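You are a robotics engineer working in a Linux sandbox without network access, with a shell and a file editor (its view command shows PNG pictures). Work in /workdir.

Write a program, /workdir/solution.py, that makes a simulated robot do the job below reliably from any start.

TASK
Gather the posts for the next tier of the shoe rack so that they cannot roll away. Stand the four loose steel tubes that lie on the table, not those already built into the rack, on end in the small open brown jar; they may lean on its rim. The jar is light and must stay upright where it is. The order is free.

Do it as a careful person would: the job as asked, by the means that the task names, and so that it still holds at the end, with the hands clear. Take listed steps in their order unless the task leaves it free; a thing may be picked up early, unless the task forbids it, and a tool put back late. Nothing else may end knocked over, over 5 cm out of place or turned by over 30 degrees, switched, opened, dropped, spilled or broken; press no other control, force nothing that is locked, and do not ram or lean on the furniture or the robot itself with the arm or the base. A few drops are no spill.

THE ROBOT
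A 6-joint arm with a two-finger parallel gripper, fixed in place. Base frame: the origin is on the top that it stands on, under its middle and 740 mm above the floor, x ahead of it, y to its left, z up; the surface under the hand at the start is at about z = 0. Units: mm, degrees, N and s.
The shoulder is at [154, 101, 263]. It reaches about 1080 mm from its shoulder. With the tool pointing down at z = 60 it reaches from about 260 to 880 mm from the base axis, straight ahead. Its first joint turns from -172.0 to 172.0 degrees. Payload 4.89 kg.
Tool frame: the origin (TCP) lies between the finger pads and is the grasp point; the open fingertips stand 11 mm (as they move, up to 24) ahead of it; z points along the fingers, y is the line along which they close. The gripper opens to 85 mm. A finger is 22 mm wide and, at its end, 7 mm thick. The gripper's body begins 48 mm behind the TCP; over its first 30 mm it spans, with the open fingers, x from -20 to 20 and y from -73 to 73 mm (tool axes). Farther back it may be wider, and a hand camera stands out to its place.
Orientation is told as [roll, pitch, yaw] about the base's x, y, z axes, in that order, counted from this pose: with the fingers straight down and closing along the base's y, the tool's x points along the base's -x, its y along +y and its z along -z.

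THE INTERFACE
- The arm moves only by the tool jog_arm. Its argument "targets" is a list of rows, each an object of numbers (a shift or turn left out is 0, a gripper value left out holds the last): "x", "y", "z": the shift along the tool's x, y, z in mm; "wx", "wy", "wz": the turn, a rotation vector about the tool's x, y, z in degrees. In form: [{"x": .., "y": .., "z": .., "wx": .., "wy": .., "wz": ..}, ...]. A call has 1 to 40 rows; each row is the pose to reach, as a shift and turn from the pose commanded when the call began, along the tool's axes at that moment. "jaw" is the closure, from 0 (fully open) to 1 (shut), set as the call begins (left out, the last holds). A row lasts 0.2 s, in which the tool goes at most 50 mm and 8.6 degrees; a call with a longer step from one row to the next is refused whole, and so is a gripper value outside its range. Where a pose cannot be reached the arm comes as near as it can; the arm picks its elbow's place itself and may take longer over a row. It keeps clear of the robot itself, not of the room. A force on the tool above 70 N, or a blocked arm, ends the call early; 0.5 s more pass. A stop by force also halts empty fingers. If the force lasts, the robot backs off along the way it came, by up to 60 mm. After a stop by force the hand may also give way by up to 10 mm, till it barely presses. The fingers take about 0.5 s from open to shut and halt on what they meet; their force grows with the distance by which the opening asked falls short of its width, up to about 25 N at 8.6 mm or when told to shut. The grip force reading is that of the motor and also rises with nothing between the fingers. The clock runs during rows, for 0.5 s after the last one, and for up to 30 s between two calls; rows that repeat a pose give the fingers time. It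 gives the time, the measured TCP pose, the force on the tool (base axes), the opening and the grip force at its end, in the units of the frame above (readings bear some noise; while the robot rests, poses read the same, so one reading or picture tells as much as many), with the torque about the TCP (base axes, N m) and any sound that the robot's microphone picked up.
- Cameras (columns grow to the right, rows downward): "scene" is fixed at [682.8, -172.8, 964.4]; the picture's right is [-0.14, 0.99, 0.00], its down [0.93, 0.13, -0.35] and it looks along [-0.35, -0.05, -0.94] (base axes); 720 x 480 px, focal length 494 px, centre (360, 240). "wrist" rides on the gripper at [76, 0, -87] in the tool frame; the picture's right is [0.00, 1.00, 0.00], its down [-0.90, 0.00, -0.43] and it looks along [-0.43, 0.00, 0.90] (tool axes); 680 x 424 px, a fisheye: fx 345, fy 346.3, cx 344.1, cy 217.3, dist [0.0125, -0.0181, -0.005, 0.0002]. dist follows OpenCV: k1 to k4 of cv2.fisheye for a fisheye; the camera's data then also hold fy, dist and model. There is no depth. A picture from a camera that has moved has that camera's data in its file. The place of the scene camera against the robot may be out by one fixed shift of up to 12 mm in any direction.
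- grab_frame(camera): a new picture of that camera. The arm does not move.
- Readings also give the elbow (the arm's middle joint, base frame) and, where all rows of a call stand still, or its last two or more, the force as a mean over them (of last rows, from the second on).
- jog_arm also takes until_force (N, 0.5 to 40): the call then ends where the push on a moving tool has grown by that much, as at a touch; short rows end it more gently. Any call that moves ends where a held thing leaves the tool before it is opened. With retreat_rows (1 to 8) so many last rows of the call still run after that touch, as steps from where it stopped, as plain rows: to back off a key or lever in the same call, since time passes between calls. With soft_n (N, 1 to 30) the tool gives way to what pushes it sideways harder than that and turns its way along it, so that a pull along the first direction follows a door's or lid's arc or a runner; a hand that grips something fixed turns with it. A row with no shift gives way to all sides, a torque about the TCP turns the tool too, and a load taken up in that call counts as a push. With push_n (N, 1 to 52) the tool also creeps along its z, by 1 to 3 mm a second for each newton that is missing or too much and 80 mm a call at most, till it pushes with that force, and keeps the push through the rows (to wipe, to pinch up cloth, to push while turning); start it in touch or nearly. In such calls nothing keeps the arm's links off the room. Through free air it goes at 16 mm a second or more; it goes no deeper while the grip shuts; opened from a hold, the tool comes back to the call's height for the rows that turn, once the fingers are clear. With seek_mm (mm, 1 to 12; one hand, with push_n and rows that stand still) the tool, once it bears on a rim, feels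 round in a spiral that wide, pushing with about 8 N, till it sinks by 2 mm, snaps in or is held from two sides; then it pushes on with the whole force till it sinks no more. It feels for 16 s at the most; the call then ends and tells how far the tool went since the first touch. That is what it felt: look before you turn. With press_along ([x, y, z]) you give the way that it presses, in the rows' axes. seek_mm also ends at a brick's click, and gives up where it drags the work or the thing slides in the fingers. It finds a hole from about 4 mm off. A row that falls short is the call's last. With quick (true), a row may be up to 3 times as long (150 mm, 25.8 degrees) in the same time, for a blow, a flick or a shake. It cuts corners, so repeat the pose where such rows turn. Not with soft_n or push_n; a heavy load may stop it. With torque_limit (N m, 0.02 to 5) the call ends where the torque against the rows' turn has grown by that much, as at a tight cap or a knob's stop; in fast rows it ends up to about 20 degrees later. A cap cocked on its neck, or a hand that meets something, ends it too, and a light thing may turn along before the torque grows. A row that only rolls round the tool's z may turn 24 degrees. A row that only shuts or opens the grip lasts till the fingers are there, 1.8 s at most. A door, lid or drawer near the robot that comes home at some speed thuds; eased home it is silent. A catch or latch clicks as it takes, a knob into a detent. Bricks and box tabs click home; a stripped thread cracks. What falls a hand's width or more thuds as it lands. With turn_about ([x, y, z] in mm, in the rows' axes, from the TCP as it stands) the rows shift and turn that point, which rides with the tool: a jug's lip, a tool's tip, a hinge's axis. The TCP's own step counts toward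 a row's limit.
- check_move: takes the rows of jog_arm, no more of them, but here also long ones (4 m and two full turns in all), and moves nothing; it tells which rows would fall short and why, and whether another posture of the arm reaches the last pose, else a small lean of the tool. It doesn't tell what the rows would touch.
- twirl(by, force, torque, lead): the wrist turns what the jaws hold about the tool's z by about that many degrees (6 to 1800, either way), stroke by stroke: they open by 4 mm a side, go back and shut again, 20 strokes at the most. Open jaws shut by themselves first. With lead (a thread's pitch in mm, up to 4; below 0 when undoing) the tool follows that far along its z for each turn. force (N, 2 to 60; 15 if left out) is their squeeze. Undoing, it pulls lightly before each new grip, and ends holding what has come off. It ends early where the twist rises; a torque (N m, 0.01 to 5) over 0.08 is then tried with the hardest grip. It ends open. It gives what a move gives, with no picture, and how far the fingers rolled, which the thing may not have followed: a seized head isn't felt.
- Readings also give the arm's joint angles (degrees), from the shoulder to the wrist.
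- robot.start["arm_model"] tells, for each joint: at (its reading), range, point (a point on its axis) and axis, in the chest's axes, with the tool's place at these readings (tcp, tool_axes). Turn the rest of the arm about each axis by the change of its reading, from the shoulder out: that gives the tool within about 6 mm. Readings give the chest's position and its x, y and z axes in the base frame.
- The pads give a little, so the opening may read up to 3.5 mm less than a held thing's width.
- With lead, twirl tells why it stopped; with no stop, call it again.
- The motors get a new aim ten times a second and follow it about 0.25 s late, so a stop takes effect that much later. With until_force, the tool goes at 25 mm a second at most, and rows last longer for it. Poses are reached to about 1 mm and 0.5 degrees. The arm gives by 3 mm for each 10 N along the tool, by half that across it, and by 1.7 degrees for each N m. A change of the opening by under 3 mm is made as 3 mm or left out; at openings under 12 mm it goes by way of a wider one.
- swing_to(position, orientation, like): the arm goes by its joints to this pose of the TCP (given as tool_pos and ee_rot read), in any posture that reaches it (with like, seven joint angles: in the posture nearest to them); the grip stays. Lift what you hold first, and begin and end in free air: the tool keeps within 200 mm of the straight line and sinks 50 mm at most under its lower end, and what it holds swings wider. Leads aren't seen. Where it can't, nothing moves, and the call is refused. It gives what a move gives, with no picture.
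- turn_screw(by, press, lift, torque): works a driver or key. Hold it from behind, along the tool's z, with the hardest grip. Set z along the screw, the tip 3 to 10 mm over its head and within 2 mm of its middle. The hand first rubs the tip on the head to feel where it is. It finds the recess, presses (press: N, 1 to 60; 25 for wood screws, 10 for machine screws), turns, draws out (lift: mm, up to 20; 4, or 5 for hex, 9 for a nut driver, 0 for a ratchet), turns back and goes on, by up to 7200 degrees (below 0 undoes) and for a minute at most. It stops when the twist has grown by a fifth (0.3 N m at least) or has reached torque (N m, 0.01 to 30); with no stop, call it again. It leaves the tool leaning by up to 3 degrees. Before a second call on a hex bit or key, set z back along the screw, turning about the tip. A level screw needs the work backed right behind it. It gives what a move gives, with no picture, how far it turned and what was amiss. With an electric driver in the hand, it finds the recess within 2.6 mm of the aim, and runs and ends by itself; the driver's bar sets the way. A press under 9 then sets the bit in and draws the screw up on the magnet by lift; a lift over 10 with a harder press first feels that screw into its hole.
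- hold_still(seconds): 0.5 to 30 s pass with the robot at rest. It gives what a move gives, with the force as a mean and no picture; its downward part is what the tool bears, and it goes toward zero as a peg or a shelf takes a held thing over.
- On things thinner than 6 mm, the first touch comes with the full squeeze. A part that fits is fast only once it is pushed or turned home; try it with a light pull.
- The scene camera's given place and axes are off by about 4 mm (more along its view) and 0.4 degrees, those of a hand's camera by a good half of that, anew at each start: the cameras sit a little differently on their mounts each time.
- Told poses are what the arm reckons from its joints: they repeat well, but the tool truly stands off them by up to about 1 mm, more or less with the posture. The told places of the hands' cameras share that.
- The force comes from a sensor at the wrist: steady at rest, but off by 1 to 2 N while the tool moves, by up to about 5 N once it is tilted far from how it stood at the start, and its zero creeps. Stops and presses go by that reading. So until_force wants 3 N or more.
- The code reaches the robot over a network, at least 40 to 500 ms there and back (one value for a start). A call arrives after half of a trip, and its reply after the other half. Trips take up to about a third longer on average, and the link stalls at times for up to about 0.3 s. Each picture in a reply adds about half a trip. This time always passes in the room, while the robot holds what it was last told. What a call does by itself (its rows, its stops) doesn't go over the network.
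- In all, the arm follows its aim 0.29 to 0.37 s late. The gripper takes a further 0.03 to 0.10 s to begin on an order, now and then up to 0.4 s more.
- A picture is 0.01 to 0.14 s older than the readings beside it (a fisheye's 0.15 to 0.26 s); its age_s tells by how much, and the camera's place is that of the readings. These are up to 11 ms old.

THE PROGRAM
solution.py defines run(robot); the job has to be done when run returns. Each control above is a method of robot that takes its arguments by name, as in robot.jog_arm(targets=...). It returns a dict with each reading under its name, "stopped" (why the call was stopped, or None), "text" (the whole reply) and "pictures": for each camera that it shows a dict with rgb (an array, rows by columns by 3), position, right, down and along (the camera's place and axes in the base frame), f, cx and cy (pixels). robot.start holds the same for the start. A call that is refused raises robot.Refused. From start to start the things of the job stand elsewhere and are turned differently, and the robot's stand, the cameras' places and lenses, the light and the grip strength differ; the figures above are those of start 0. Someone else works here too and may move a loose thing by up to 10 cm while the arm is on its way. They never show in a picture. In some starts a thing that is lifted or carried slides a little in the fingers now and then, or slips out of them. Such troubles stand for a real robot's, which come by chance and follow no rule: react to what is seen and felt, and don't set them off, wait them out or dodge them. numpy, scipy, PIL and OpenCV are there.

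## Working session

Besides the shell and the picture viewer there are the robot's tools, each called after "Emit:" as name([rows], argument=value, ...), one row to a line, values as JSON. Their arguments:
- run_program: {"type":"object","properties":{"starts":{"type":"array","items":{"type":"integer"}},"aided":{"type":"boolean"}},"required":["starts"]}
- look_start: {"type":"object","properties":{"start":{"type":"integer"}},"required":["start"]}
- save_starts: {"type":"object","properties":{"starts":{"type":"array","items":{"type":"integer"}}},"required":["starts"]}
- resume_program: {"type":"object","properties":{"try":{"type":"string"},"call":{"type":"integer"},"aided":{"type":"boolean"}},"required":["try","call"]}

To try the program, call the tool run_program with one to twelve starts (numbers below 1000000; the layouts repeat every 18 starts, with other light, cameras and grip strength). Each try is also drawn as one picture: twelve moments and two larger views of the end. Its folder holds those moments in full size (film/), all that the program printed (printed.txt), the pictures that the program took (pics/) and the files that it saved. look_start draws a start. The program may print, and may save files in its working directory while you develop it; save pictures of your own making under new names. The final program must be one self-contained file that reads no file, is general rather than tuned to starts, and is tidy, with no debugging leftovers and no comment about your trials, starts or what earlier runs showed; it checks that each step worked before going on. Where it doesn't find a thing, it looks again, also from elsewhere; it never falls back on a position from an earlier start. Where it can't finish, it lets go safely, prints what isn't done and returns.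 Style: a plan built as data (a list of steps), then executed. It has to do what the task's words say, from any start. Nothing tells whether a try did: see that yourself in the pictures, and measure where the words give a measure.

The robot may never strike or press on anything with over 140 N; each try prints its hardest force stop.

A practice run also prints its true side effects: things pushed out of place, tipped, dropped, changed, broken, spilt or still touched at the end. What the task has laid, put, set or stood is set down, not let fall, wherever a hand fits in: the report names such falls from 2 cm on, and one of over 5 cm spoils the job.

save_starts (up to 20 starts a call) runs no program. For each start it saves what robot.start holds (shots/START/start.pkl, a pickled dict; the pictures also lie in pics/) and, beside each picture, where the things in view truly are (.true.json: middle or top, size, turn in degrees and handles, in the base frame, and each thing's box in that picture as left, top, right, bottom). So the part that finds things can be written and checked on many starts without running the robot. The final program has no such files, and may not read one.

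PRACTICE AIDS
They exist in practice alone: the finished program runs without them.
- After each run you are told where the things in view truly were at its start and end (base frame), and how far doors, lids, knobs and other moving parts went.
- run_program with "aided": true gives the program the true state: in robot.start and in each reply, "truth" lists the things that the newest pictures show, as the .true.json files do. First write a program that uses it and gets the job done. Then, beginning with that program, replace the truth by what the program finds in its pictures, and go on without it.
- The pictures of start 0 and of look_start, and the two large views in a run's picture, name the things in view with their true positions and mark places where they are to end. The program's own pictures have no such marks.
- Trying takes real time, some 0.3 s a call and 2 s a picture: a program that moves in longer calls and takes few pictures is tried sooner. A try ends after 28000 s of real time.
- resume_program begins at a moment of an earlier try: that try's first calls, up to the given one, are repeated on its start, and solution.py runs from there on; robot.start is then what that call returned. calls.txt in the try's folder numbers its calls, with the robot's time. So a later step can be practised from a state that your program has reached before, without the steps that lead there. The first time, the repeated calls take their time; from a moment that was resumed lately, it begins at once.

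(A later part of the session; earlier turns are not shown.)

```bash
cd /workdir; sed -n 790,1150p solution.py
```

```text
def side_scores(pictures, jar, feet, top):
    """How well the pictures show the two sides of a tube from this top towards each of these feet."""
    downward = unit(feet - top)[:, None]
    points = jar + top + np.arange(10, 80.0, 5)[:, None] * downward
    scores = []
    for picture in pictures:
        side = unit(np.cross(downward, points - picture.position))
        light = np.log(picture.light + 0.1)
        for way in (side, -side):
            outer, inner = (picture.sample(light, points + (TUBE_RADIUS + depth) * way) for depth in (0.6, -0.6))
            scores.append(np.tanh(np.abs(outer - inner) / 0.2).mean(axis=1))
    rims = top + (feet - top) * (top[2] - JAR_RIM) / (top[2] - JAR_FLOOR)
    outside = np.maximum(norm(level(rims)) - (NECK_RADIUS - TUBE_RADIUS + 1.5), 0)
    return np.mean(scores, axis=0) - 0.05 * outside - 0.002 * (norm(feet - top) - TUBE_LENGTH) ** 2


# ---------------------------------------------------------------- acting

class Arm:
    """The robot's controls in terms of poses."""

    def __init__(self, robot):
        self.robot, self.camera_shift = robot, np.zeros(3)
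        self.read(robot.start)

    def read(self, reply):
        self.reply, self.opening = reply, reply["opening"]
        axes = Rotation.from_euler("xyz", reply["ee_rot"], degrees=True).as_matrix() @ FINGERS_DOWN
        self.pose = np.array(reply["tool_pos"], float), axes

    def jog(self, positions, axes, **options):
        position, own = self.pose
        spins = Rotation.from_matrix(own.T @ axes).as_rotvec(degrees=True)
        rows = np.hstack([(positions - position) @ own, spins]).tolist()
        try:
            self.read(self.robot.jog_arm(targets=[dict(zip(("x", "y", "z", "wx", "wy", "wz"), row)) for row in rows],
                                         **options))
        except self.robot.Refused as refusal:
            raise Setback(f"a move was refused: {refusal}") from refusal

    def follow(self, path, touch=None):
        """Go along a path and settle. With `touch` (N), tell whether a touch ended it."""
        path = chain(path, *[(path[0][-1:], path[1][-1:])] * 2)
        for first in range(0, len(path[0]), 22):
            positions, axes = (part[first:first + 22] for part in path)
            self.jog(positions, axes, **({"until_force": touch} if touch else {}))
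            stopped = self.reply["stopped"]
            if touch and stopped and "as much as was asked" in stopped:
                return True
            if stopped:
                raise Setback(f"a move was stopped: {stopped}")
            if norm(self.pose[0] - positions[-1]) > 12:
                raise OutOfReach("a move fell short")
        return False

    def move(self, pose, step, touch=None):
        return self.follow(straight(self.pose, pose, step), touch)

    def shift(self, shift, step, touch=None):
        return self.move(shifted(self.pose, shift), step, touch)

    def open_to(self, opening):
        if abs(opening - self.opening) > 2:
            self.read(self.robot.jog_arm(targets=[{}] * 5, jaw=1 - opening / FULL_OPENING))

    def rest(self, seconds):
        self.read(self.robot.hold_still(seconds=seconds))

    def look(self, camera="wrist"):
        data = self.robot.grab_frame(camera=camera)["pictures"][camera]
        return Picture(data, self.camera_shift * (camera == "wrist"))


class Job:
    """The steps of the job; each checks its effect and raises Setback if that is missing."""

    def __init__(self, robot):
        self.arm, self.room = Arm(robot), Room()
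        self.home = self.arm.pose
        self.room.carve([Picture(robot.start["pictures"]["wrist"])])
        self.pictures, self.visited, self.middle = [], [], None  # of the latest survey
        self.first_pictures, self.first_tubes = [], []  # of the first search
        self.tube = self.pick = self.grip = None
        self.entry = self.rest = self.facing = None

    def travel(self, goal):
        balls = hand_balls(self.arm.opening, self.grip)
        self.arm.follow(self.room.route(self.arm.pose, goal, balls, 26 if self.grip else 42))

    def view(self, eye, target):
        """A picture from about that place, or from higher up if the arm has no room; None if it is out of reach."""
        rises = np.arange(0, 161, 40.0)[:, None]
        poses = viewing_pose(eye + rises[..., None] * Z, target, heading(np.arange(0, 360, 15.0)))
        joints = np.nan_to_num(joints_for(*poses))
        leaning_back = np.maximum(-10 - joints[..., 1], 0)
        effort = np.abs(joints - np.nan_to_num(joints_for(*self.arm.pose))).sum(axis=-1) + 6 * leaning_back
        costs = self.room.cost(poses, hand_balls(self.arm.opening), margin=25) + rises / 200 + effort / 1000
        best = np.unravel_index(np.argmin(costs), costs.shape)
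        if costs[best] > BARRED:
            return None
        try:
            self.travel((poses[0][best], poses[1][best]))
        except OutOfReach:
            return None
        return self.arm.look()

    def visit(self, places, enough=lambda: False):
        """Add pictures from over those places that have none yet, until there are enough."""
        for place in map(level, places):
            if enough():
                return
            if all(norm(place - other) > 110 for other in self.visited):
                self.visited.append(place)
                picture = self.view(place + SURVEY_HEIGHT * Z, 0.7 * place + 0.3 * self.middle)
                self.pictures += [picture] if picture else []

    def outskirts(self):
        """Places all over the arm's reach, from the middle of the work outwards."""
        places = [place for place in disc(900, 180) if norm(place) > 250 and norm(place - self.middle) < 700]
        return sorted(places, key=lambda place: norm(place - self.middle))

    def survey(self):
        """Picture the table from above, wherever a first look suggests things, and find the jar."""
        arm, room = self.arm, self.room
        arm.open_to(FULL_OPENING)
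        first = [arm.look("scene"), arm.look()]
        places = [room.jar] + [picture.jar for picture in first] + [tube.centre for tube in room.lying]
        places += [tube.centre for picture in first for tube in picture.lying if tube.score > 0.8]
        places = [level(place) for place in places if place is not None] or [level(self.home[0])]
        centre = np.median(places, axis=0)
        places = [place for place in places if norm(place - centre) < 500] or [centre]
        self.pictures, self.visited, self.middle = [], [], (np.min(places, axis=0) + np.max(places, axis=0)) / 2
        self.visit(places + list(self.middle + 230 * heading(np.arange(0, 360, 60.0))))
        if not self.pictures:
            raise Setback("the camera finds no place over the table")
        arm.camera_shift = arm.camera_shift + camera_error(self.pictures + [arm.look()], arm.pose)
        self.pictures = [Picture(picture.data, arm.camera_shift) for picture in self.pictures]
        self.visit(self.outskirts(), enough=lambda: agreed_jar(self.pictures) is not None)
        jar = agreed_jar(self.pictures)
        if jar is None:
            raise Hopeless("no upright brown jar is to be seen")
        room.jar = jar
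        room.carve(self.pictures)

    def count(self):
        """Look into the jar from above and see how its tubes stand."""
        self.arm.open_to(FULL_OPENING)
        jar = self.room.jar
        eyes = jar + INSPECTION_HEIGHT * Z + np.vstack([85 * heading(np.arange(0, 360, 72.0)), np.zeros(3)])
        pictures = [picture for picture in (self.view(eye, jar + 120 * Z) for eye in eyes) if picture]
        if len(pictures) < 3:
            raise Setback("the camera has no room over the jar")
        self.room.jar = self.find_jar_again(pictures, 12.0)
        self.room.standing = find_standing(pictures, self.room.jar)

    def is_loose(self, tube):
        """Tell a loose tube from rack parts and seams. At first it has to lie plainly on the bare table;
        later it has to be a known one or show two signs of having been moved or lost."""
        plain = tube.score > 0.9
        if not self.first_tubes:
            return plain
        near = any(segment_distance(tube.centre, other.centre, self.room.jar) < 250 for other in self.first_tubes)
        new = support(self.pictures, tube) > max(0.5, 2.5 * support(self.first_pictures, tube))
        return sum([plain, near, new]) >= 2 or any(tube.matches(other) for other in self.first_tubes)

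    def search(self):
        """Find the tubes that are not yet in the jar, further out if need be, and map what stands about them."""
        wanted = TUBES - len(self.room.standing)

        def loose():
            return [tube for tube in agreed_lying(self.pictures) if self.is_loose(tube)][:wanted]

        self.visit(self.outskirts(), enough=lambda: len(loose()) == wanted)
        self.room.lying = loose()
        if not self.first_tubes:
            self.first_pictures, self.first_tubes = self.pictures, self.room.lying
        if wanted and not self.room.lying:
            raise Hopeless("no more loose tubes are to be seen on the table")
        self.room.carve(self.pictures)

    def approach(self):
        """Hover over the next tube, the nearest to the jar of those that are easy to get at, and find it exactly."""
        room = self.room
        nearest_first = sorted(room.lying, key=lambda tube: norm(tube.centre - room.jar))
        picks = [(tube, plan_pick(room, tube)) for tube in nearest_first]
        self.tube, pick = min(picks, key=lambda pair: pair[1].cost // (BARRED / 2))
        if pick.cost > BARRED:
            raise Setback("the hand has no room at any tube")
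        self.travel(shifted(pick.hover, HOVER * Z))
        if self.arm.move(pick.hover, 5, touch=5):
            raise Setback("the hand met something over the tube")
        found = Strip(self.arm.look(), self.tube.centre, self.tube.direction).aligned().tube_by_ends()
        if found is None or not found.matches(self.tube, 12, 35):
            raise Setback("the tube does not lie where it was seen")
        self.pick = pick.following(self.tube, found)

    def grasp(self):
        """Feel for the table on both sides of the tube, pinch it and lift it."""
        arm, pose = self.arm, self.pick.pose
        arm.open_to(PICK_OPENING)
        if arm.move(shifted(pose, 70 * Z), 5, touch=5) or arm.move(shifted(pose, 7 * Z), 4, touch=5):
            raise Setback("the fingers met something over the table")
        arm.move(shifted(pose, -5 * Z), 0.8, touch=3)
        arm.shift((TABLE_GAP + 0.5) * Z, 1)
        arm.open_to(0)
        if not self.pinching():
            raise Setback("the fingers did not close on a tube")
        self.pick, self.grip = self.pick._replace(pose=arm.pose), self.pick.grip
        arm.shift(40 * Z, 8)
        self.check_held()

    def pinching(self):
        return abs(self.arm.opening - 2 * TUBE_RADIUS) < 4

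    def check_held(self):
        if not self.pinching():
            raise Setback("the tube has slipped out of the fingers")

    def find_jar_again(self, pictures, radius):
        """The jar's place within that radius of where it was last seen."""
        jar, shown = fit_jar(pictures, self.room.jar, radius)
        if shown < JAR_STILL_SHOWN:
            raise Setback("the jar does not stand where it was seen")
        return jar

    def carry(self):
        """Turn the tube upright on the way to the jar, and follow the jar if it has been moved."""
        room = self.room
        for _ in range(3):
            self.entry, self.rest, self.facing = plan_insertion(room, self.grip)
            self.travel(waiting_pose(room, self.grip, self.entry, self.facing))
            self.check_held()
            jar = self.find_jar_again([self.arm.look()], SHOVE + 10)
            if norm(jar - room.jar) < 8:
                return
            room.jar = jar
            if room.standing:
                break
        raise Setback("the jar has been moved")

    def gauge(self):
        """Measure in one picture how the tube sits in the fingers and where the jar is."""
        arm, room = self.arm, self.room
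        for _ in range(4):
            arm.move(gauge_pose(room, self.grip, self.entry, self.facing), 15)
            self.check_held()
            picture = arm.look()
            room.jar = self.find_jar_again([picture], 8.0)
            grip = measure_grip(picture, arm.pose, self.grip)
            if grip is None:
                raise Setback("the tube does not sit in the fingers as it should")
            before, self.grip = self.grip, grip
            if norm(grip.foot - before.foot) < 6:
                return
        raise Setback("the tube keeps shifting in the fingers")

    def on_line(self, line, height):
        return line.pose(self.room.jar, self.grip, self.facing, height)

    def raise_foot(self, height, way):
        """Move the held tube along that way until its foot is no lower than the height."""
        position, axes = self.arm.pose
        missing = height - (position + axes @ self.grip.foot)[2]
        if missing > 1:
            self.arm.shift(missing * way / way[2], 12)

    def insert(self):
        """Lower the tube to the jar's floor and bring it up to the rim or to the other tubes."""
        arm = self.arm
        clear = CLEAR_HEIGHT if self.room.standing else GAUGE_HEIGHT
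        self.raise_foot(clear, Z)
        arm.move(self.on_line(self.entry, clear), 15)
        if arm.move(self.on_line(self.entry, JAR_FLOOR + 16), 2.5, touch=4):
            raise Setback("the tube met something on its way in")
        arm.move(self.on_line(self.rest, JAR_FLOOR + 8), 1.5, touch=4)
        if not arm.move(self.on_line(self.rest, JAR_FLOOR - 14), 0.8, touch=3):
            raise Setback("the tube did not reach the jar's floor")
        self.check_held()
        self.find_jar_again([arm.look()], 8.0)

    def release(self):
        """Let go, and draw the fingers back from the tubes."""
        arm, room, foot = self.arm, self.room, self.rest.foot
        arm.open_to(RELEASE_OPENING)
        self.grip = None
        room.lying = [tube for tube in room.lying if tube is not self.tube]
        room.standing.append(Standing(foot, foot + TUBE_LENGTH * unit(self.rest.rim - foot)))
        self.draw_back()

    def draw_back(self):
        self.arm.shift(-RETREAT * self.arm.pose[1][:, 2], 5)
        self.arm.shift(60 * Z, 20)

    def inspect(self):
        """See that the jar stands and holds the tube that was left in it."""
        expected = len(self.room.standing)
        self.count()
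        if len(self.room.standing) != expected:
            raise Setback(f"the jar shows {len(self.room.standing)} tubes instead of {expected}")

    def withdraw(self):
        """Take the hand clear, and see that nothing is left to do."""
        self.travel(self.home)
        if len(self.room.standing) < TUBES:
            raise Setback("a tube is still missing")

    def recover(self):
        """Lay a tube that is still held back where it lay, let go and take the hand up."""
        arm, room = self.arm, self.room
        arm.rest(1.0)
        room.failed.append(arm.pose)
        if self.grip and self.pinching():
            topward = -arm.pose[1] @ self.grip.axes[:, 0]
            if topward[2] > 0.9:
                self.raise_foot(CLEAR_HEIGHT, topward)
            self.travel(shifted(self.pick.pose, 50 * Z))
            arm.move(shifted(self.pick.pose, 8 * Z), 3, touch=5)
            arm.move(shifted(self.pick.pose, -3 * Z), 0.8, touch=3)
        self.grip = None
        position = arm.pose[0]
        if room.jar is not None and norm(level(position - room.jar)) < 70 and JAR_RIM < position[2] < 200:
            arm.open_to(max(arm.opening, RELEASE_OPENING))
            self.draw_back()
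        elif position[2] < 150:
            arm.open_to(min(max(arm.opening + 4, PICK_OPENING), FULL_OPENING))
            arm.shift((150 - position[2]) * Z, 12)


TAKING_STOCK = [Job.survey, Job.count, Job.search]
FOR_EACH_TUBE = [Job.approach, Job.grasp, Job.carry, Job.gauge, Job.insert, Job.release, Job.inspect]


def make_plan(tubes):
    return FOR_EACH_TUBE * tubes + [Job.withdraw]


def execute(job, plan):
    for step in plan:
        step(job)


def run(robot):
    job = Job(robot)
    for attempt in range(ATTEMPTS + 1):
        try:
            if attempt:
                job.recover()
            if attempt == ATTEMPTS:
                break
            execute(job, TAKING_STOCK)
            execute(job, make_plan(len(job.room.lying)))
            print(f"Done: {TUBES} tubes stand in the jar.")
            return
        except Setback as setback:
            print(f"Setback: {setback}.")
        except Hopeless as reason:
            print(f"Giving up: {reason}.")
            break
    print(f"Not done: {TUBES - len(job.room.standing)} of {TUBES} tubes are not known to stand in the jar.")
```

Emit:
run_program(starts=[306,309,311,312,314,315,317,318,320,321,323,325])

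```text
start 306: the program ran to its end; ended at 450 s after 197 calls; force stops 0; side effects: none; picture: runs/021_start306/film.png
truly, at the start (base frame, mm): loose steel tube middle [537.0, -15.0, 5.0], turned -45.0 degrees; brown jar middle [395.0, -442.0, 40.0], turned 168.0 degrees; loose steel tube middle [579.0, -57.0, 5.0], turned -45.0 degrees; loose steel tube middle [622.0, -99.0, 5.0], turned -45.0 degrees; loose steel tube middle [551.0, -297.0, 5.0], turned -45.0 degrees; phone middle [684.0, -193.0, 50.0], turned -84.0 degrees; flat side panel middle [421.0, 24.0, 0.0], its own corners [[305.0, -10.0, 0.0], [383.0, -91.0, 0.0], [538.0, 59.0, 0.0], [460.0, 139.0, 0.0]], 100% lying open; flat side panel middle [470.0, 62.0, 1.0], its own corners [[353.0, 32.0, 1.0], [427.0, -51.0, 1.0], [588.0, 91.0, 0.0], [514.0, 175.0, 0.0]], 100% lying open
truly, at the end (base frame, mm): loose steel tube middle [393.0, -445.0, 82.0], turned 172.0 degrees; brown jar middle [396.0, -442.0, 40.0], turned 168.0 degrees; loose steel tube middle [403.0, -454.0, 83.0], turned -22.0 degrees; loose steel tube middle [385.0, -450.0, 81.0], turned -30.0 degrees; loose steel tube middle [393.0, -456.0, 82.0], turned -18.0 degrees; phone middle [684.0, -193.0, 50.0], turned -84.0 degrees; flat side panel middle [421.0, 24.0, 0.0], its own corners [[305.0, -10.0, 0.0], [383.0, -91.0, 0.0], [538.0, 59.0, 0.0], [460.0, 139.0, 0.0]], 100% lying open; flat side panel middle [470.0, 62.0, 1.0], its own corners [[353.0, 32.0, 1.0], [427.0, -51.0, 1.0], [588.0, 91.0, 0.0], [514.0, 175.0, 0.0]], 100% lying open
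truly, parts that move: carton lid turns from 0 (shut) to 170 (open) degrees: -0 at the start, -0 to -0 on the way, -0 at the end; drill chuck turns from 0 (shut) to 360 (open) degrees: -0 at the start, -0 to -0 on the way, -0 at the end
Done: 4 tubes stand in the jar.

start 309: the program ran to its end; ended at 451 s after 192 calls; force stops 0; side effects: none; picture: runs/021_start309/film.png
truly, at the start (base frame, mm): loose steel tube middle [537.0, -15.0, 5.0], turned -45.0 degrees; brown jar middle [245.0, -358.0, 40.0], turned 73.0 degrees; loose steel tube middle [579.0, -57.0, 5.0], turned -45.0 degrees; loose steel tube middle [622.0, -100.0, 5.0], turned -45.0 degrees; loose steel tube middle [551.0, -298.0, 5.0], turned -45.0 degrees; phone middle [684.0, -193.0, 50.0], turned -85.0 degrees; carton lid middle [793.0, -180.0, 55.0], turned to -0.0 degrees (shut 0.0, open 170.0); flat side panel middle [470.0, 62.0, 1.0], its own corners [[353.0, 32.0, 1.0], [427.0, -52.0, 1.0], [588.0, 91.0, 0.0], [514.0, 175.0, 0.0]], 100% lying open; drill chuck middle [1020.0, 53.0, 180.0], turned to -0.0 degrees (shut 0.0, open 360.0); green carton middle [793.0, -180.0, 27.0], turned -84.0 degrees; flat side panel middle [421.0, 24.0, 0.0], its own corners [[305.0, -10.0, 0.0], [383.0, -91.0, 0.0], [538.0, 58.0, 0.0], [460.0, 139.0, 0.0]], 100% lying open
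truly, at the end (base frame, mm): loose steel tube middle [233.0, -349.0, 83.0], turned 108.0 degrees; brown jar middle [245.0, -358.0, 40.0], turned 73.0 degrees; loose steel tube middle [235.0, -368.0, 82.0], turned -92.0 degrees; loose steel tube middle [243.0, -351.0, 83.0], turned 100.0 degrees; loose steel tube middle [230.0, -360.0, 82.0], turned -90.0 degrees; phone middle [684.0, -193.0, 50.0], turned -85.0 degrees; carton lid middle [793.0, -180.0, 55.0], turned to -0.0 degrees (shut 0.0, open 170.0); flat side panel middle [470.0, 62.0, 1.0], its own corners [[353.0, 32.0, 1.0], [427.0, -52.0, 1.0], [588.0, 91.0, 0.0], [514.0, 175.0, 0.0]], 100% lying open; drill chuck middle [1020.0, 53.0, 180.0], turned to -0.0 degrees (shut 0.0, open 360.0); green carton middle [793.0, -180.0, 27.0], turned -84.0 degrees; flat side panel middle [421.0, 24.0, 0.0], its own corners [[305.0, -10.0, 0.0], [383.0, -91.0, 0.0], [538.0, 58.0, 0.0], [460.0, 139.0, 0.0]], 100% lying open
truly, parts that move: carton lid turns from 0 (shut) to 170 (open) degrees: -0 at the start, -0 to -0 on the way, -0 at the end; drill chuck turns from 0 (shut) to 360 (open) degrees: -0 at the start, -0 to -0 on the way, -0 at the end
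Done: 4 tubes stand in the jar.

start 311: the program ran to its end; ended at 471 s after 202 calls; force stops 0; side effects: none; picture: runs/021_start311/film.png
truly, at the start (base frame, mm): loose steel tube middle [501.0, 21.0, 5.0], turned -45.0 degrees; brown jar middle [462.0, -165.0, 40.0], turned 7.0 degrees; loose steel tube middle [544.0, -22.0, 5.0], turned -45.0 degrees; loose steel tube middle [586.0, -64.0, 5.0], turned -45.0 degrees; loose steel tube middle [516.0, -262.0, 5.0], turned -45.0 degrees; phone middle [648.0, -157.0, 50.0], turned -84.0 degrees; carton lid middle [757.0, -145.0, 55.0], turned to -0.0 degrees (shut 0.0, open 170.0); flat side panel middle [435.0, 97.0, 1.0], its own corners [[317.0, 68.0, 1.0], [391.0, -16.0, 1.0], [552.0, 126.0, 0.0], [478.0, 210.0, 0.0]], 100% lying open; flat side panel middle [386.0, 60.0, 0.0], its own corners [[270.0, 25.0, 0.0], [348.0, -55.0, 0.0], [502.0, 94.0, 0.0], [424.0, 175.0, 0.0]], 100% lying open; green carton middle [757.0, -145.0, 27.0], turned -84.0 degrees; mate cup middle [690.0, -324.0, 49.0], turned -45.0 degrees; flask cup middle [759.0, -394.0, 232.0], turned -25.0 degrees; instruction leaflet middle [871.0, -169.0, 54.0], its own corners [[806.0, -55.0, 64.0], [829.0, -294.0, 66.0], [938.0, -282.0, 61.0], [913.0, -45.0, 39.0]], 100% lying open; vacuum flask middle [759.0, -394.0, 118.0], turned -25.0 degrees; blue tub middle [887.0, 7.0, 37.0], turned -45.0 degrees
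truly, at the end (base frame, mm): loose steel tube middle [467.0, -173.0, 82.0], turned 116.0 degrees; brown jar middle [462.0, -165.0, 40.0], turned 6.0 degrees; loose steel tube middle [448.0, -163.0, 82.0], turned 144.0 degrees; loose steel tube middle [459.0, -179.0, 82.0], turned 117.0 degrees; loose steel tube middle [450.0, -174.0, 83.0], turned -50.0 degrees; phone middle [648.0, -157.0, 50.0], turned -84.0 degrees; carton lid middle [757.0, -145.0, 55.0], turned to -0.0 degrees (shut 0.0, open 170.0); flat side panel middle [435.0, 97.0, 1.0], its own corners [[317.0, 68.0, 1.0], [391.0, -16.0, 1.0], [552.0, 126.0, 0.0], [478.0, 210.0, 0.0]], 100% lying open; flat side panel middle [386.0, 60.0, 0.0], its own corners [[270.0, 25.0, 0.0], [348.0, -55.0, 0.0], [502.0, 94.0, 0.0], [424.0, 175.0, 0.0]], 100% lying open; green carton middle [757.0, -145.0, 27.0], turned -84.0 degrees; mate cup middle [690.0, -324.0, 49.0], turned -45.0 degrees; flask cup middle [759.0, -394.0, 232.0], turned -25.0 degrees; instruction leaflet middle [871.0, -169.0, 54.0], its own corners [[806.0, -55.0, 64.0], [829.0, -294.0, 66.0], [938.0, -282.0, 61.0], [913.0, -45.0, 39.0]], 100% lying open; vacuum flask middle [759.0, -394.0, 118.0], turned -25.0 degrees; blue tub middle [887.0, 7.0, 37.0], turned -45.0 degrees
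truly, parts that move: carton lid turns from 0 (shut) to 170 (open) degrees: -0 at the start, -0 to -0 on the way, -0 at the end; drill chuck turns from 0 (shut) to 360 (open) degrees: -0 at the start, -0 to -0 on the way, -0 at the end; clutch ring turns from -80 (shut) to 80 (open) degrees: -0 at the start, -0 to -0 on the way, -0 at the end; gear switch slides from 0 (shut) to 10 (open) mm: 0 at the start, 0 to 0 on the way, 0 at the end; drill trigger slides from 0 (shut) to 7 (open) mm: -0 at the start, -0 to -0 on the way, -0 at the end; battery catch turns from 0 (shut) to 14 (open) degrees: -0 at the start, -0 to -0 on the way, -0 at the end
Done: 4 tubes stand in the jar.

start 312: the program ran to its end; ended at 490 s after 198 calls; force stops 0; side effects: none; picture: runs/021_start312/film.png
truly, at the start (base frame, mm): loose steel tube middle [510.0, -369.0, 5.0], turned 180.0 degrees; brown jar middle [530.0, 49.0, 40.0], turned 139.0 degrees; loose steel tube middle [450.0, -369.0, 5.0], turned 180.0 degrees; loose steel tube middle [390.0, -369.0, 5.0], turned 180.0 degrees; loose steel tube middle [300.0, -179.0, 5.0], turned 180.0 degrees; flask cup middle [35.0, -258.0, 232.0], turned -160.0 degrees; vacuum flask middle [35.0, -258.0, 118.0], turned -160.0 degrees; mate cup middle [133.0, -258.0, 49.0], turned 180.0 degrees
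truly, at the end (base frame, mm): loose steel tube middle [535.0, 62.0, 82.0], turned 31.0 degrees; brown jar middle [530.0, 49.0, 40.0], turned 139.0 degrees; loose steel tube middle [518.0, 55.0, 79.0], turned -175.0 degrees; loose steel tube middle [543.0, 55.0, 82.0], turned 21.0 degrees; loose steel tube middle [525.0, 63.0, 83.0], turned -7.0 degrees; flask cup middle [35.0, -258.0, 232.0], turned -160.0 degrees; vacuum flask middle [35.0, -258.0, 118.0], turned -160.0 degrees; mate cup middle [133.0, -258.0, 49.0], turned 180.0 degrees
truly, parts that move: carton lid turns from 0 (shut) to 170 (open) degrees: -0 at the start, -0 to -0 on the way, -0 at the end
Done: 4 tubes stand in the jar.

start 314: the program ran to its end; ended at 504 s after 193 calls; force stops 0; side effects: none; picture: runs/021_start314/film.png
truly, at the start (base frame, mm): loose steel tube middle [501.0, 21.0, 5.0], turned -45.0 degrees; brown jar middle [437.0, -383.0, 40.0], turned -14.0 degrees; loose steel tube middle [544.0, -22.0, 5.0], turned -45.0 degrees; loose steel tube middle [586.0, -64.0, 5.0], turned -45.0 degrees; loose steel tube middle [516.0, -262.0, 5.0], turned -45.0 degrees; flat side panel middle [435.0, 97.0, 1.0], its own corners [[317.0, 68.0, 1.0], [391.0, -16.0, 1.0], [552.0, 126.0, 0.0], [478.0, 210.0, 0.0]], 100% lying open; flat side panel middle [386.0, 60.0, 0.0], its own corners [[270.0, 25.0, 0.0], [348.0, -55.0, 0.0], [502.0, 94.0, 0.0], [424.0, 175.0, 0.0]], 100% lying open; rack shelf middle [612.0, 320.0, 23.0], turned -45.0 degrees; rack shelf middle [325.0, 362.0, 110.0], turned -119.0 degrees; phone middle [648.0, -157.0, 50.0], turned -84.0 degrees; carton lid middle [757.0, -145.0, 55.0], turned to -0.0 degrees (shut 0.0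, open 170.0)
truly, at the end (base frame, mm): loose steel tube middle [434.0, -386.0, 82.0], turned 133.0 degrees; brown jar middle [437.0, -383.0, 40.0], turned -14.0 degrees; loose steel tube middle [423.0, -383.0, 82.0], turned -17.0 degrees; loose steel tube middle [437.0, -397.0, 82.0], turned -54.0 degrees; loose steel tube middle [427.0, -394.0, 82.0], turned -171.0 degrees; flat side panel middle [435.0, 97.0, 1.0], its own corners [[317.0, 68.0, 1.0], [391.0, -16.0, 1.0], [552.0, 126.0, 0.0], [478.0, 210.0, 0.0]], 100% lying open; flat side panel middle [386.0, 60.0, 0.0], its own corners [[270.0, 25.0, 0.0], [348.0, -55.0, 0.0], [502.0, 94.0, 0.0], [424.0, 175.0, 0.0]], 100% lying open; rack shelf middle [612.0, 320.0, 23.0], turned -45.0 degrees; rack shelf middle [325.0, 362.0, 110.0], turned -119.0 degrees; phone middle [648.0, -157.0, 50.0], turned -84.0 degrees; carton lid middle [757.0, -145.0, 55.0], turned to -0.0 degrees (shut 0.0, open 170.0)
truly, parts that move: carton lid turns from 0 (shut) to 170 (open) degrees: -0 at the start, -0 to -0 on the way, -0 at the end; drill chuck turns from 0 (shut) to 360 (open) degrees: -0 at the start, -0 to -0 on the way, -0 at the end
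Done: 4 tubes stand in the jar.

start 315: the program ran to its end; ended at 447 s after 194 calls; force stops 0; side effects: none; picture: runs/021_start315/film.png
truly, at the start (base frame, mm): loose steel tube middle [156.0, 678.0, 5.0], turned 45.0 degrees; brown jar middle [311.0, 317.0, 40.0], turned 142.0 degrees; loose steel tube middle [199.0, 720.0, 5.0], turned 45.0 degrees; loose steel tube middle [241.0, 763.0, 5.0], turned 45.0 degrees; loose steel tube middle [439.0, 692.0, 5.0], turned 45.0 degrees; inner tier steel tube middle [-49.0, 329.0, 211.0], turned -29.0 degrees; panel sleeve middle [-51.0, 325.0, 211.0], turned -29.0 degrees; inner tier side panel middle [-51.0, 325.0, 110.0], its own corners [[-78.0, 276.0, 18.0], [-24.0, 374.0, 18.0], [-24.0, 374.0, 202.0], [-78.0, 276.0, 202.0]], 5% lying open; flat side panel middle [118.0, 563.0, 0.0], its own corners [[152.0, 447.0, 0.0], [232.0, 524.0, 0.0], [83.0, 679.0, 0.0], [3.0, 601.0, 0.0]], 100% lying open; flat side panel middle [80.0, 612.0, 1.0], its own corners [[109.0, 494.0, 1.0], [193.0, 568.0, 1.0], [51.0, 729.0, 0.0], [-33.0, 655.0, 0.0]], 100% lying open; rack shelf middle [-185.0, 502.0, 110.0], turned -29.0 degrees; panel sleeve middle [-51.0, 325.0, 8.0], turned -29.0 degrees; middle tier steel tube middle [-132.0, 178.0, 211.0], turned -29.0 degrees; panel sleeve middle [-134.0, 175.0, 211.0], turned -29.0 degrees
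truly, at the end (base frame, mm): loose steel tube middle [324.0, 311.0, 82.0], turned -161.0 degrees; brown jar middle [311.0, 317.0, 40.0], turned 142.0 degrees; loose steel tube middle [325.0, 321.0, 82.0], turned 49.0 degrees; loose steel tube middle [315.0, 316.0, 81.0], turned 68.0 degrees; loose steel tube middle [317.0, 304.0, 81.0], turned 26.0 degrees; inner tier steel tube middle [-49.0, 329.0, 211.0], turned -29.0 degrees; panel sleeve middle [-51.0, 325.0, 211.0], turned -29.0 degrees; inner tier side panel middle [-51.0, 325.0, 110.0], its own corners [[-78.0, 276.0, 18.0], [-24.0, 374.0, 18.0], [-24.0, 374.0, 202.0], [-78.0, 276.0, 202.0]], 5% lying open; flat side panel middle [118.0, 563.0, 0.0], its own corners [[152.0, 447.0, 0.0], [232.0, 524.0, 0.0], [83.0, 679.0, 0.0], [3.0, 601.0, 0.0]], 100% lying open; flat side panel middle [80.0, 612.0, 1.0], its own corners [[109.0, 494.0, 1.0], [193.0, 568.0, 1.0], [51.0, 729.0, 0.0], [-33.0, 655.0, 0.0]], 100% lying open; rack shelf middle [-185.0, 502.0, 110.0], turned -29.0 degrees; inner tier steel tube middle [-49.0, 329.0, 8.0], turned -29.0 degrees; panel sleeve middle [-51.0, 325.0, 8.0], turned -29.0 degrees; middle tier steel tube middle [-132.0, 178.0, 211.0], turned -29.0 degrees; panel sleeve middle [-134.0, 175.0, 211.0], turned -29.0 degrees
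truly, parts that move: carton lid turns from 0 (shut) to 170 (open) degrees: -0 at the start, -0 to -0 on the way, -0 at the end
Done: 4 tubes stand in the jar.

start 317: the program ran to its end; ended at 446 s after 191 calls; force stops 0; side effects: none; picture: runs/021_start317/film.png
truly, at the start (base frame, mm): loose steel tube middle [390.0, 319.0, 5.0], turned 0.0 degrees; brown jar middle [542.0, 123.0, 40.0], turned 158.0 degrees; loose steel tube middle [450.0, 319.0, 5.0], turned 0.0 degrees; loose steel tube middle [510.0, 319.0, 5.0], turned 0.0 degrees; loose steel tube middle [600.0, 129.0, 5.0], turned 0.0 degrees; flask cup middle [865.0, 208.0, 232.0], turned 20.0 degrees; phone middle [620.0, 297.0, 50.0], turned -40.0 degrees; mate cup middle [767.0, 208.0, 49.0], turned 0.0 degrees
truly, at the end (base frame, mm): loose steel tube middle [556.0, 120.0, 82.0], turned -3.0 degrees; brown jar middle [542.0, 123.0, 40.0], turned 158.0 degrees; loose steel tube middle [531.0, 113.0, 82.0], turned 7.0 degrees; loose steel tube middle [551.0, 111.0, 83.0], turned -45.0 degrees; loose steel tube middle [540.0, 109.0, 82.0], turned -8.0 degrees; flask cup middle [865.0, 208.0, 232.0], turned 20.0 degrees; phone middle [620.0, 297.0, 50.0], turned -40.0 degrees; mate cup middle [767.0, 208.0, 49.0], turned 0.0 degrees
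truly, parts that move: carton lid turns from 0 (shut) to 170 (open) degrees: -0 at the start, -0 to -0 on the way, -0 at the end; drill chuck turns from 0 (shut) to 360 (open) degrees: -0 at the start, -0 to -0 on the way, -0 at the end; clutch ring turns from -80 (shut) to 80 (open) degrees: -0 at the start, -0 to -0 on the way, -0 at the end; gear switch slides from 0 (shut) to 10 (open) mm: 0 at the start, 0 to 0 on the way, 0 at the end
Done: 4 tubes stand in the jar.

start 318: the program ran to its end; ended at 484 s after 198 calls; force stops 0; side effects: none; picture: runs/021_start318/film.png
truly, at the start (base frame, mm): loose steel tube middle [537.0, -15.0, 5.0], turned -45.0 degrees; brown jar middle [383.0, -211.0, 40.0], turned 58.0 degrees; loose steel tube middle [579.0, -57.0, 5.0], turned -45.0 degrees; loose steel tube middle [622.0, -100.0, 5.0], turned -45.0 degrees; loose steel tube middle [551.0, -298.0, 5.0], turned -45.0 degrees; phone middle [684.0, -193.0, 50.0], turned -85.0 degrees; flat side panel middle [470.0, 62.0, 1.0], its own corners [[353.0, 32.0, 1.0], [427.0, -52.0, 1.0], [588.0, 91.0, 0.0], [514.0, 175.0, 0.0]], 100% lying open; carton lid middle [793.0, -180.0, 55.0], turned to -0.0 degrees (shut 0.0, open 170.0); flat side panel middle [421.0, 24.0, 0.0], its own corners [[305.0, -10.0, 0.0], [383.0, -91.0, 0.0], [538.0, 58.0, 0.0], [460.0, 139.0, 0.0]], 100% lying open; green carton middle [793.0, -180.0, 27.0], turned -84.0 degrees; rack shelf middle [648.0, 284.0, 23.0], turned -45.0 degrees; blue tub middle [922.0, -28.0, 37.0], turned -45.0 degrees
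truly, at the end (base frame, mm): loose steel tube middle [378.0, -224.0, 83.0], turned 116.0 degrees; brown jar middle [383.0, -211.0, 40.0], turned 58.0 degrees; loose steel tube middle [370.0, -205.0, 83.0], turned -51.0 degrees; loose steel tube middle [381.0, -214.0, 83.0], turned 109.0 degrees; loose steel tube middle [370.0, -217.0, 83.0], turned -58.0 degrees; phone middle [684.0, -193.0, 50.0], turned -85.0 degrees; flat side panel middle [470.0, 62.0, 1.0], its own corners [[353.0, 32.0, 1.0], [427.0, -52.0, 1.0], [588.0, 91.0, 0.0], [514.0, 175.0, 0.0]], 100% lying open; carton lid middle [793.0, -180.0, 55.0], turned to -0.0 degrees (shut 0.0, open 170.0); flat side panel middle [421.0, 24.0, 0.0], its own corners [[305.0, -10.0, 0.0], [383.0, -91.0, 0.0], [538.0, 58.0, 0.0], [460.0, 139.0, 0.0]], 100% lying open; green carton middle [793.0, -180.0, 27.0], turned -84.0 degrees; rack shelf middle [648.0, 284.0, 23.0], turned -45.0 degrees; blue tub middle [922.0, -28.0, 37.0], turned -45.0 degrees
truly, parts that move: carton lid turns from 0 (shut) to 170 (open) degrees: -0 at the start, -0 to -0 on the way, -0 at the end; drill chuck turns from 0 (shut) to 360 (open) degrees: -0 at the start, -0 to -0 on the way, -0 at the end; clutch ring turns from -80 (shut) to 80 (open) degrees: -0 at the start, -0 to -0 on the way, -0 at the end; battery catch turns from 0 (shut) to 14 (open) degrees: -0 at the start, -0 to -0 on the way, -0 at the end; gear switch slides from 0 (shut) to 10 (open) mm: 0 at the start, 0 to 0 on the way, 0 at the end; drill trigger slides from 0 (shut) to 7 (open) mm: -0 at the start, -0 to -0 on the way, -0 at the end
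Done: 4 tubes stand in the jar.

start 320: the program ran to its end; ended at 453 s after 191 calls; force stops 0; side effects: none; picture: runs/021_start320/film.png
truly, at the start (base frame, mm): loose steel tube middle [156.0, 678.0, 5.0], turned 45.0 degrees; brown jar middle [298.0, 360.0, 40.0], turned 56.0 degrees; loose steel tube middle [199.0, 720.0, 5.0], turned 45.0 degrees; loose steel tube middle [241.0, 763.0, 5.0], turned 45.0 degrees; loose steel tube middle [439.0, 692.0, 5.0], turned 45.0 degrees
truly, at the end (base frame, mm): loose steel tube middle [306.0, 349.0, 82.0], turned -156.0 degrees; brown jar middle [298.0, 360.0, 40.0], turned 56.0 degrees; loose steel tube middle [312.0, 358.0, 82.0], turned 18.0 degrees; loose steel tube middle [297.0, 357.0, 82.0], turned 43.0 degrees; loose steel tube middle [297.0, 345.0, 82.0], turned 44.0 degrees
truly, parts that move: carton lid turns from 0 (shut) to 170 (open) degrees: -0 at the start, -0 to -0 on the way, -0 at the end
Done: 4 tubes stand in the jar.

start 321: the program ran to its end; ended at 448 s after 197 calls; force stops 0; side effects: none; picture: runs/021_start321/film.png
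truly, at the start (base frame, mm): loose steel tube middle [537.0, -15.0, 5.0], turned -45.0 degrees; brown jar middle [440.0, -445.0, 40.0], turned 13.0 degrees; loose steel tube middle [579.0, -57.0, 5.0], turned -45.0 degrees; loose steel tube middle [622.0, -100.0, 5.0], turned -45.0 degrees; loose steel tube middle [551.0, -298.0, 5.0], turned -45.0 degrees; flask cup middle [794.0, -429.0, 232.0], turned -25.0 degrees; mate cup middle [725.0, -360.0, 49.0], turned -45.0 degrees; phone middle [684.0, -193.0, 50.0], turned -85.0 degrees; vacuum flask middle [794.0, -429.0, 118.0], turned -25.0 degrees; carton lid middle [793.0, -180.0, 55.0], turned to -0.0 degrees (shut 0.0, open 170.0); green carton middle [793.0, -180.0, 27.0], turned -84.0 degrees; black case middle [892.0, -333.0, 28.0], turned -85.0 degrees
truly, at the end (base frame, mm): loose steel tube middle [437.0, -448.0, 82.0], turned -4.0 degrees; brown jar middle [440.0, -445.0, 40.0], turned 13.0 degrees; loose steel tube middle [444.0, -459.0, 82.0], turned -39.0 degrees; loose steel tube middle [427.0, -451.0, 83.0], turned -3.0 degrees; loose steel tube middle [434.0, -458.0, 82.0], turned 177.0 degrees; flask cup middle [794.0, -429.0, 232.0], turned -25.0 degrees; mate cup middle [725.0, -360.0, 49.0], turned -45.0 degrees; phone middle [684.0, -193.0, 50.0], turned -85.0 degrees; vacuum flask middle [794.0, -429.0, 118.0], turned -25.0 degrees; carton lid middle [793.0, -180.0, 55.0], turned to -0.0 degrees (shut 0.0, open 170.0); green carton middle [793.0, -180.0, 27.0], turned -84.0 degrees; black case middle [892.0, -333.0, 28.0], turned -85.0 degrees
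truly, parts that move: carton lid turns from 0 (shut) to 170 (open) degrees: -0 at the start, -0 to -0 on the way, -0 at the end; drill chuck turns from 0 (shut) to 360 (open) degrees: -0 at the start, -0 to -0 on the way, -0 at the end; clutch ring turns from -80 (shut) to 80 (open) degrees: -0 at the start, -0 to -0 on the way, -0 at the end; gear switch slides from 0 (shut) to 10 (open) mm: 0 at the start, 0 to 0 on the way, 0 at the end; battery catch turns from 0 (shut) to 14 (open) degrees: -0 at the start, -0 to -0 on the way, -0 at the end
Done: 4 tubes stand in the jar.

start 323: the program ran to its end; ended at 479 s after 202 calls; force stops 0; side effects: none; picture: runs/021_start323/film.png
truly, at the start (base frame, mm): loose steel tube middle [501.0, 21.0, 5.0], turned -45.0 degrees; brown jar middle [287.0, -439.0, 40.0], turned -174.0 degrees; loose steel tube middle [544.0, -22.0, 5.0], turned -45.0 degrees; loose steel tube middle [586.0, -64.0, 5.0], turned -45.0 degrees; loose steel tube middle [516.0, -262.0, 5.0], turned -45.0 degrees
truly, at the end (base frame, mm): loose steel tube middle [284.0, -443.0, 82.0], turned -56.0 degrees; brown jar middle [286.0, -440.0, 40.0], turned -175.0 degrees; loose steel tube middle [283.0, -453.0, 83.0], turned -73.0 degrees; loose steel tube middle [272.0, -438.0, 82.0], turned -48.0 degrees; loose steel tube middle [274.0, -447.0, 83.0], turned -84.0 degrees
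truly, parts that move: carton lid turns from 0 (shut) to 170 (open) degrees: -0 at the start, -0 to -0 on the way, -0 at the end; drill chuck turns from 0 (shut) to 360 (open) degrees: -0 at the start, -0 to -0 on the way, -0 at the end; clutch ring turns from -80 (shut) to 80 (open) degrees: -0 at the start, -0 to -0 on the way, -0 at the end; gear switch slides from 0 (shut) to 10 (open) mm: 0 at the start, 0 to 0 on the way, 0 at the end
Done: 4 tubes stand in the jar.

start 325: the program ran to its end; ended at 483 s after 195 calls; force stops 0; side effects: none; picture: runs/021_start325/film.png
truly, at the start (base frame, mm): loose steel tube middle [390.0, 319.0, 5.0], turned 0.0 degrees; brown jar middle [420.0, 46.0, 40.0], turned 70.0 degrees; loose steel tube middle [450.0, 319.0, 5.0], turned 0.0 degrees; loose steel tube middle [510.0, 319.0, 5.0], turned 0.0 degrees; loose steel tube middle [600.0, 129.0, 5.0], turned 0.0 degrees; phone middle [620.0, 297.0, 50.0], turned -40.0 degrees; flat side panel middle [289.0, 326.0, 1.0], its own corners [[227.0, 222.0, 1.0], [338.0, 215.0, 1.0], [351.0, 430.0, 0.0], [240.0, 437.0, 0.0]], 100% lying open; carton lid middle [688.0, 383.0, 55.0], turned to -0.0 degrees (shut 0.0, open 170.0); flat side panel middle [281.0, 265.0, 0.0], its own corners [[223.0, 158.0, 0.0], [335.0, 157.0, 0.0], [339.0, 371.0, 0.0], [227.0, 373.0, 0.0]], 100% lying open
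truly, at the end (base frame, mm): loose steel tube middle [407.0, 40.0, 82.0], turned 174.0 degrees; brown jar middle [420.0, 46.0, 40.0], turned 70.0 degrees; loose steel tube middle [426.0, 33.0, 82.0], turned -41.0 degrees; loose steel tube middle [417.0, 42.0, 83.0], turned 163.0 degrees; loose steel tube middle [415.0, 32.0, 83.0], turned -18.0 degrees; phone middle [620.0, 297.0, 50.0], turned -40.0 degrees; flat side panel middle [289.0, 326.0, 1.0], its own corners [[227.0, 222.0, 1.0], [338.0, 215.0, 1.0], [351.0, 430.0, 0.0], [240.0, 437.0, 0.0]], 100% lying open; carton lid middle [688.0, 383.0, 55.0], turned to -0.0 degrees (shut 0.0, open 170.0); flat side panel middle [281.0, 265.0, 0.0], its own corners [[223.0, 158.0, 0.0], [335.0, 157.0, 0.0], [339.0, 371.0, 0.0], [227.0, 373.0, 0.0]], 100% lying open
truly, parts that move: carton lid turns from 0 (shut) to 170 (open) degrees: -0 at the start, -0 to -0 on the way, -0 at the end; drill chuck turns from 0 (shut) to 360 (open) degrees: -0 at the start, -0 to -0 on the way, -0 at the end; clutch ring turns from -80 (shut) to 80 (open) degrees: -0 at the start, -0 to -0 on the way, -0 at the end; gear switch slides from 0 (shut) to 10 (open) mm: 0 at the start, 0 to 0 on the way, 0 at the end; drill trigger slides from 0 (shut) to 7 (open) mm: -0 at the start, -0 to -0 on the way, -0 at the end; battery catch turns from 0 (shut) to 14 (open) degrees: -0 at the start, -0 to -0 on the way, -0 at the end
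Done: 4 tubes stand in the jar.
```

View /workdir/runs/021_start312/film.png

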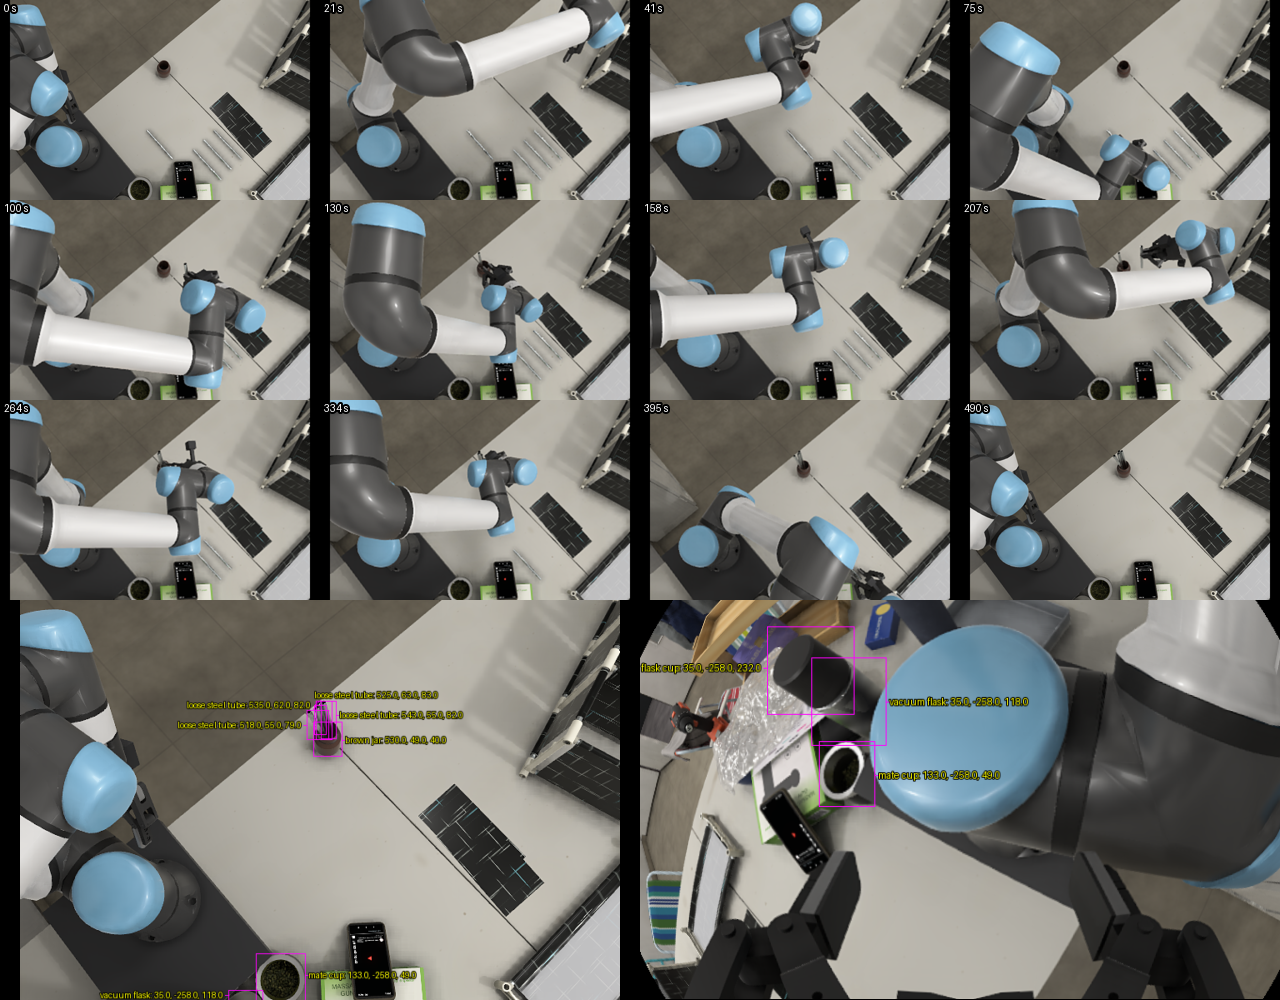

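View /workdir/runs/021_start323/film.png

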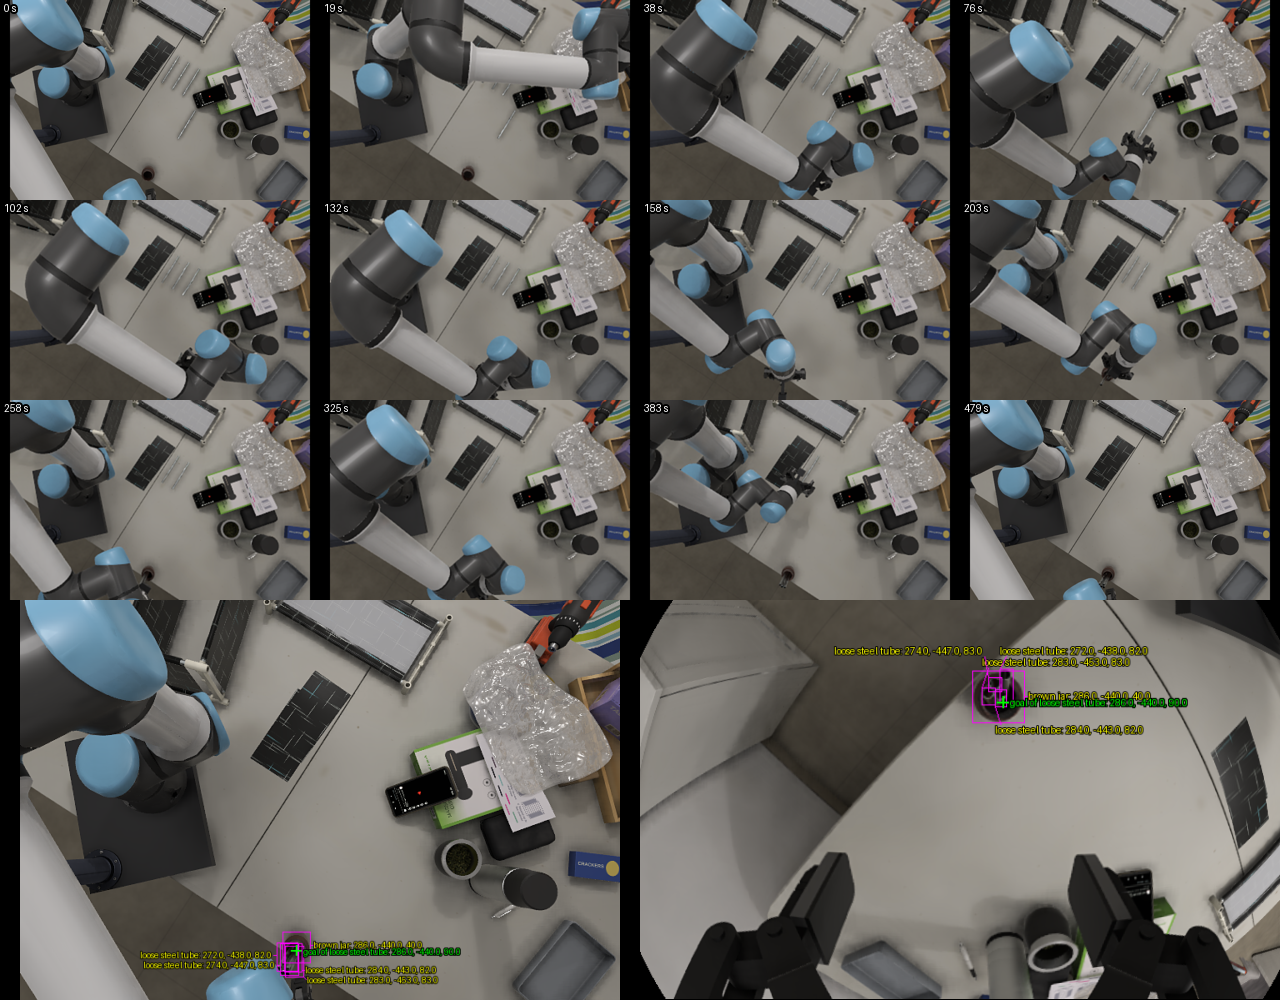

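```bash
cd /workdir; for d in runs/021_*; do echo "$d: $(cat $d/printed.txt | tr '\n' '|')"; done; cmp solution.py dev/lib.py && echo same; ls runs | sed 's/_start.*//' | sort | uniq -c
```

```text
runs/021_start306: Done: 4 tubes stand in the jar.|
runs/021_start309: Done: 4 tubes stand in the jar.|
runs/021_start311: Done: 4 tubes stand in the jar.|
runs/021_start312: Done: 4 tubes stand in the jar.|
runs/021_start314: Done: 4 tubes stand in the jar.|
runs/021_start315: Done: 4 tubes stand in the jar.|
runs/021_start317: Done: 4 tubes stand in the jar.|
runs/021_start318: Done: 4 tubes stand in the jar.|
runs/021_start320: Done: 4 tubes stand in the jar.|
runs/021_start321: Done: 4 tubes stand in the jar.|
runs/021_start323: Done: 4 tubes stand in the jar.|
runs/021_start325: Done: 4 tubes stand in the jar.|
same
      1 002
      1 003
      1 004
      8 005
      3 007
      1 008
      3 009
      8 010
      4 011
      1 012
     12 013
      6 014
      6 015
      1 016
      6 017
      4 018
      1 019
     10 020
     12 021
```

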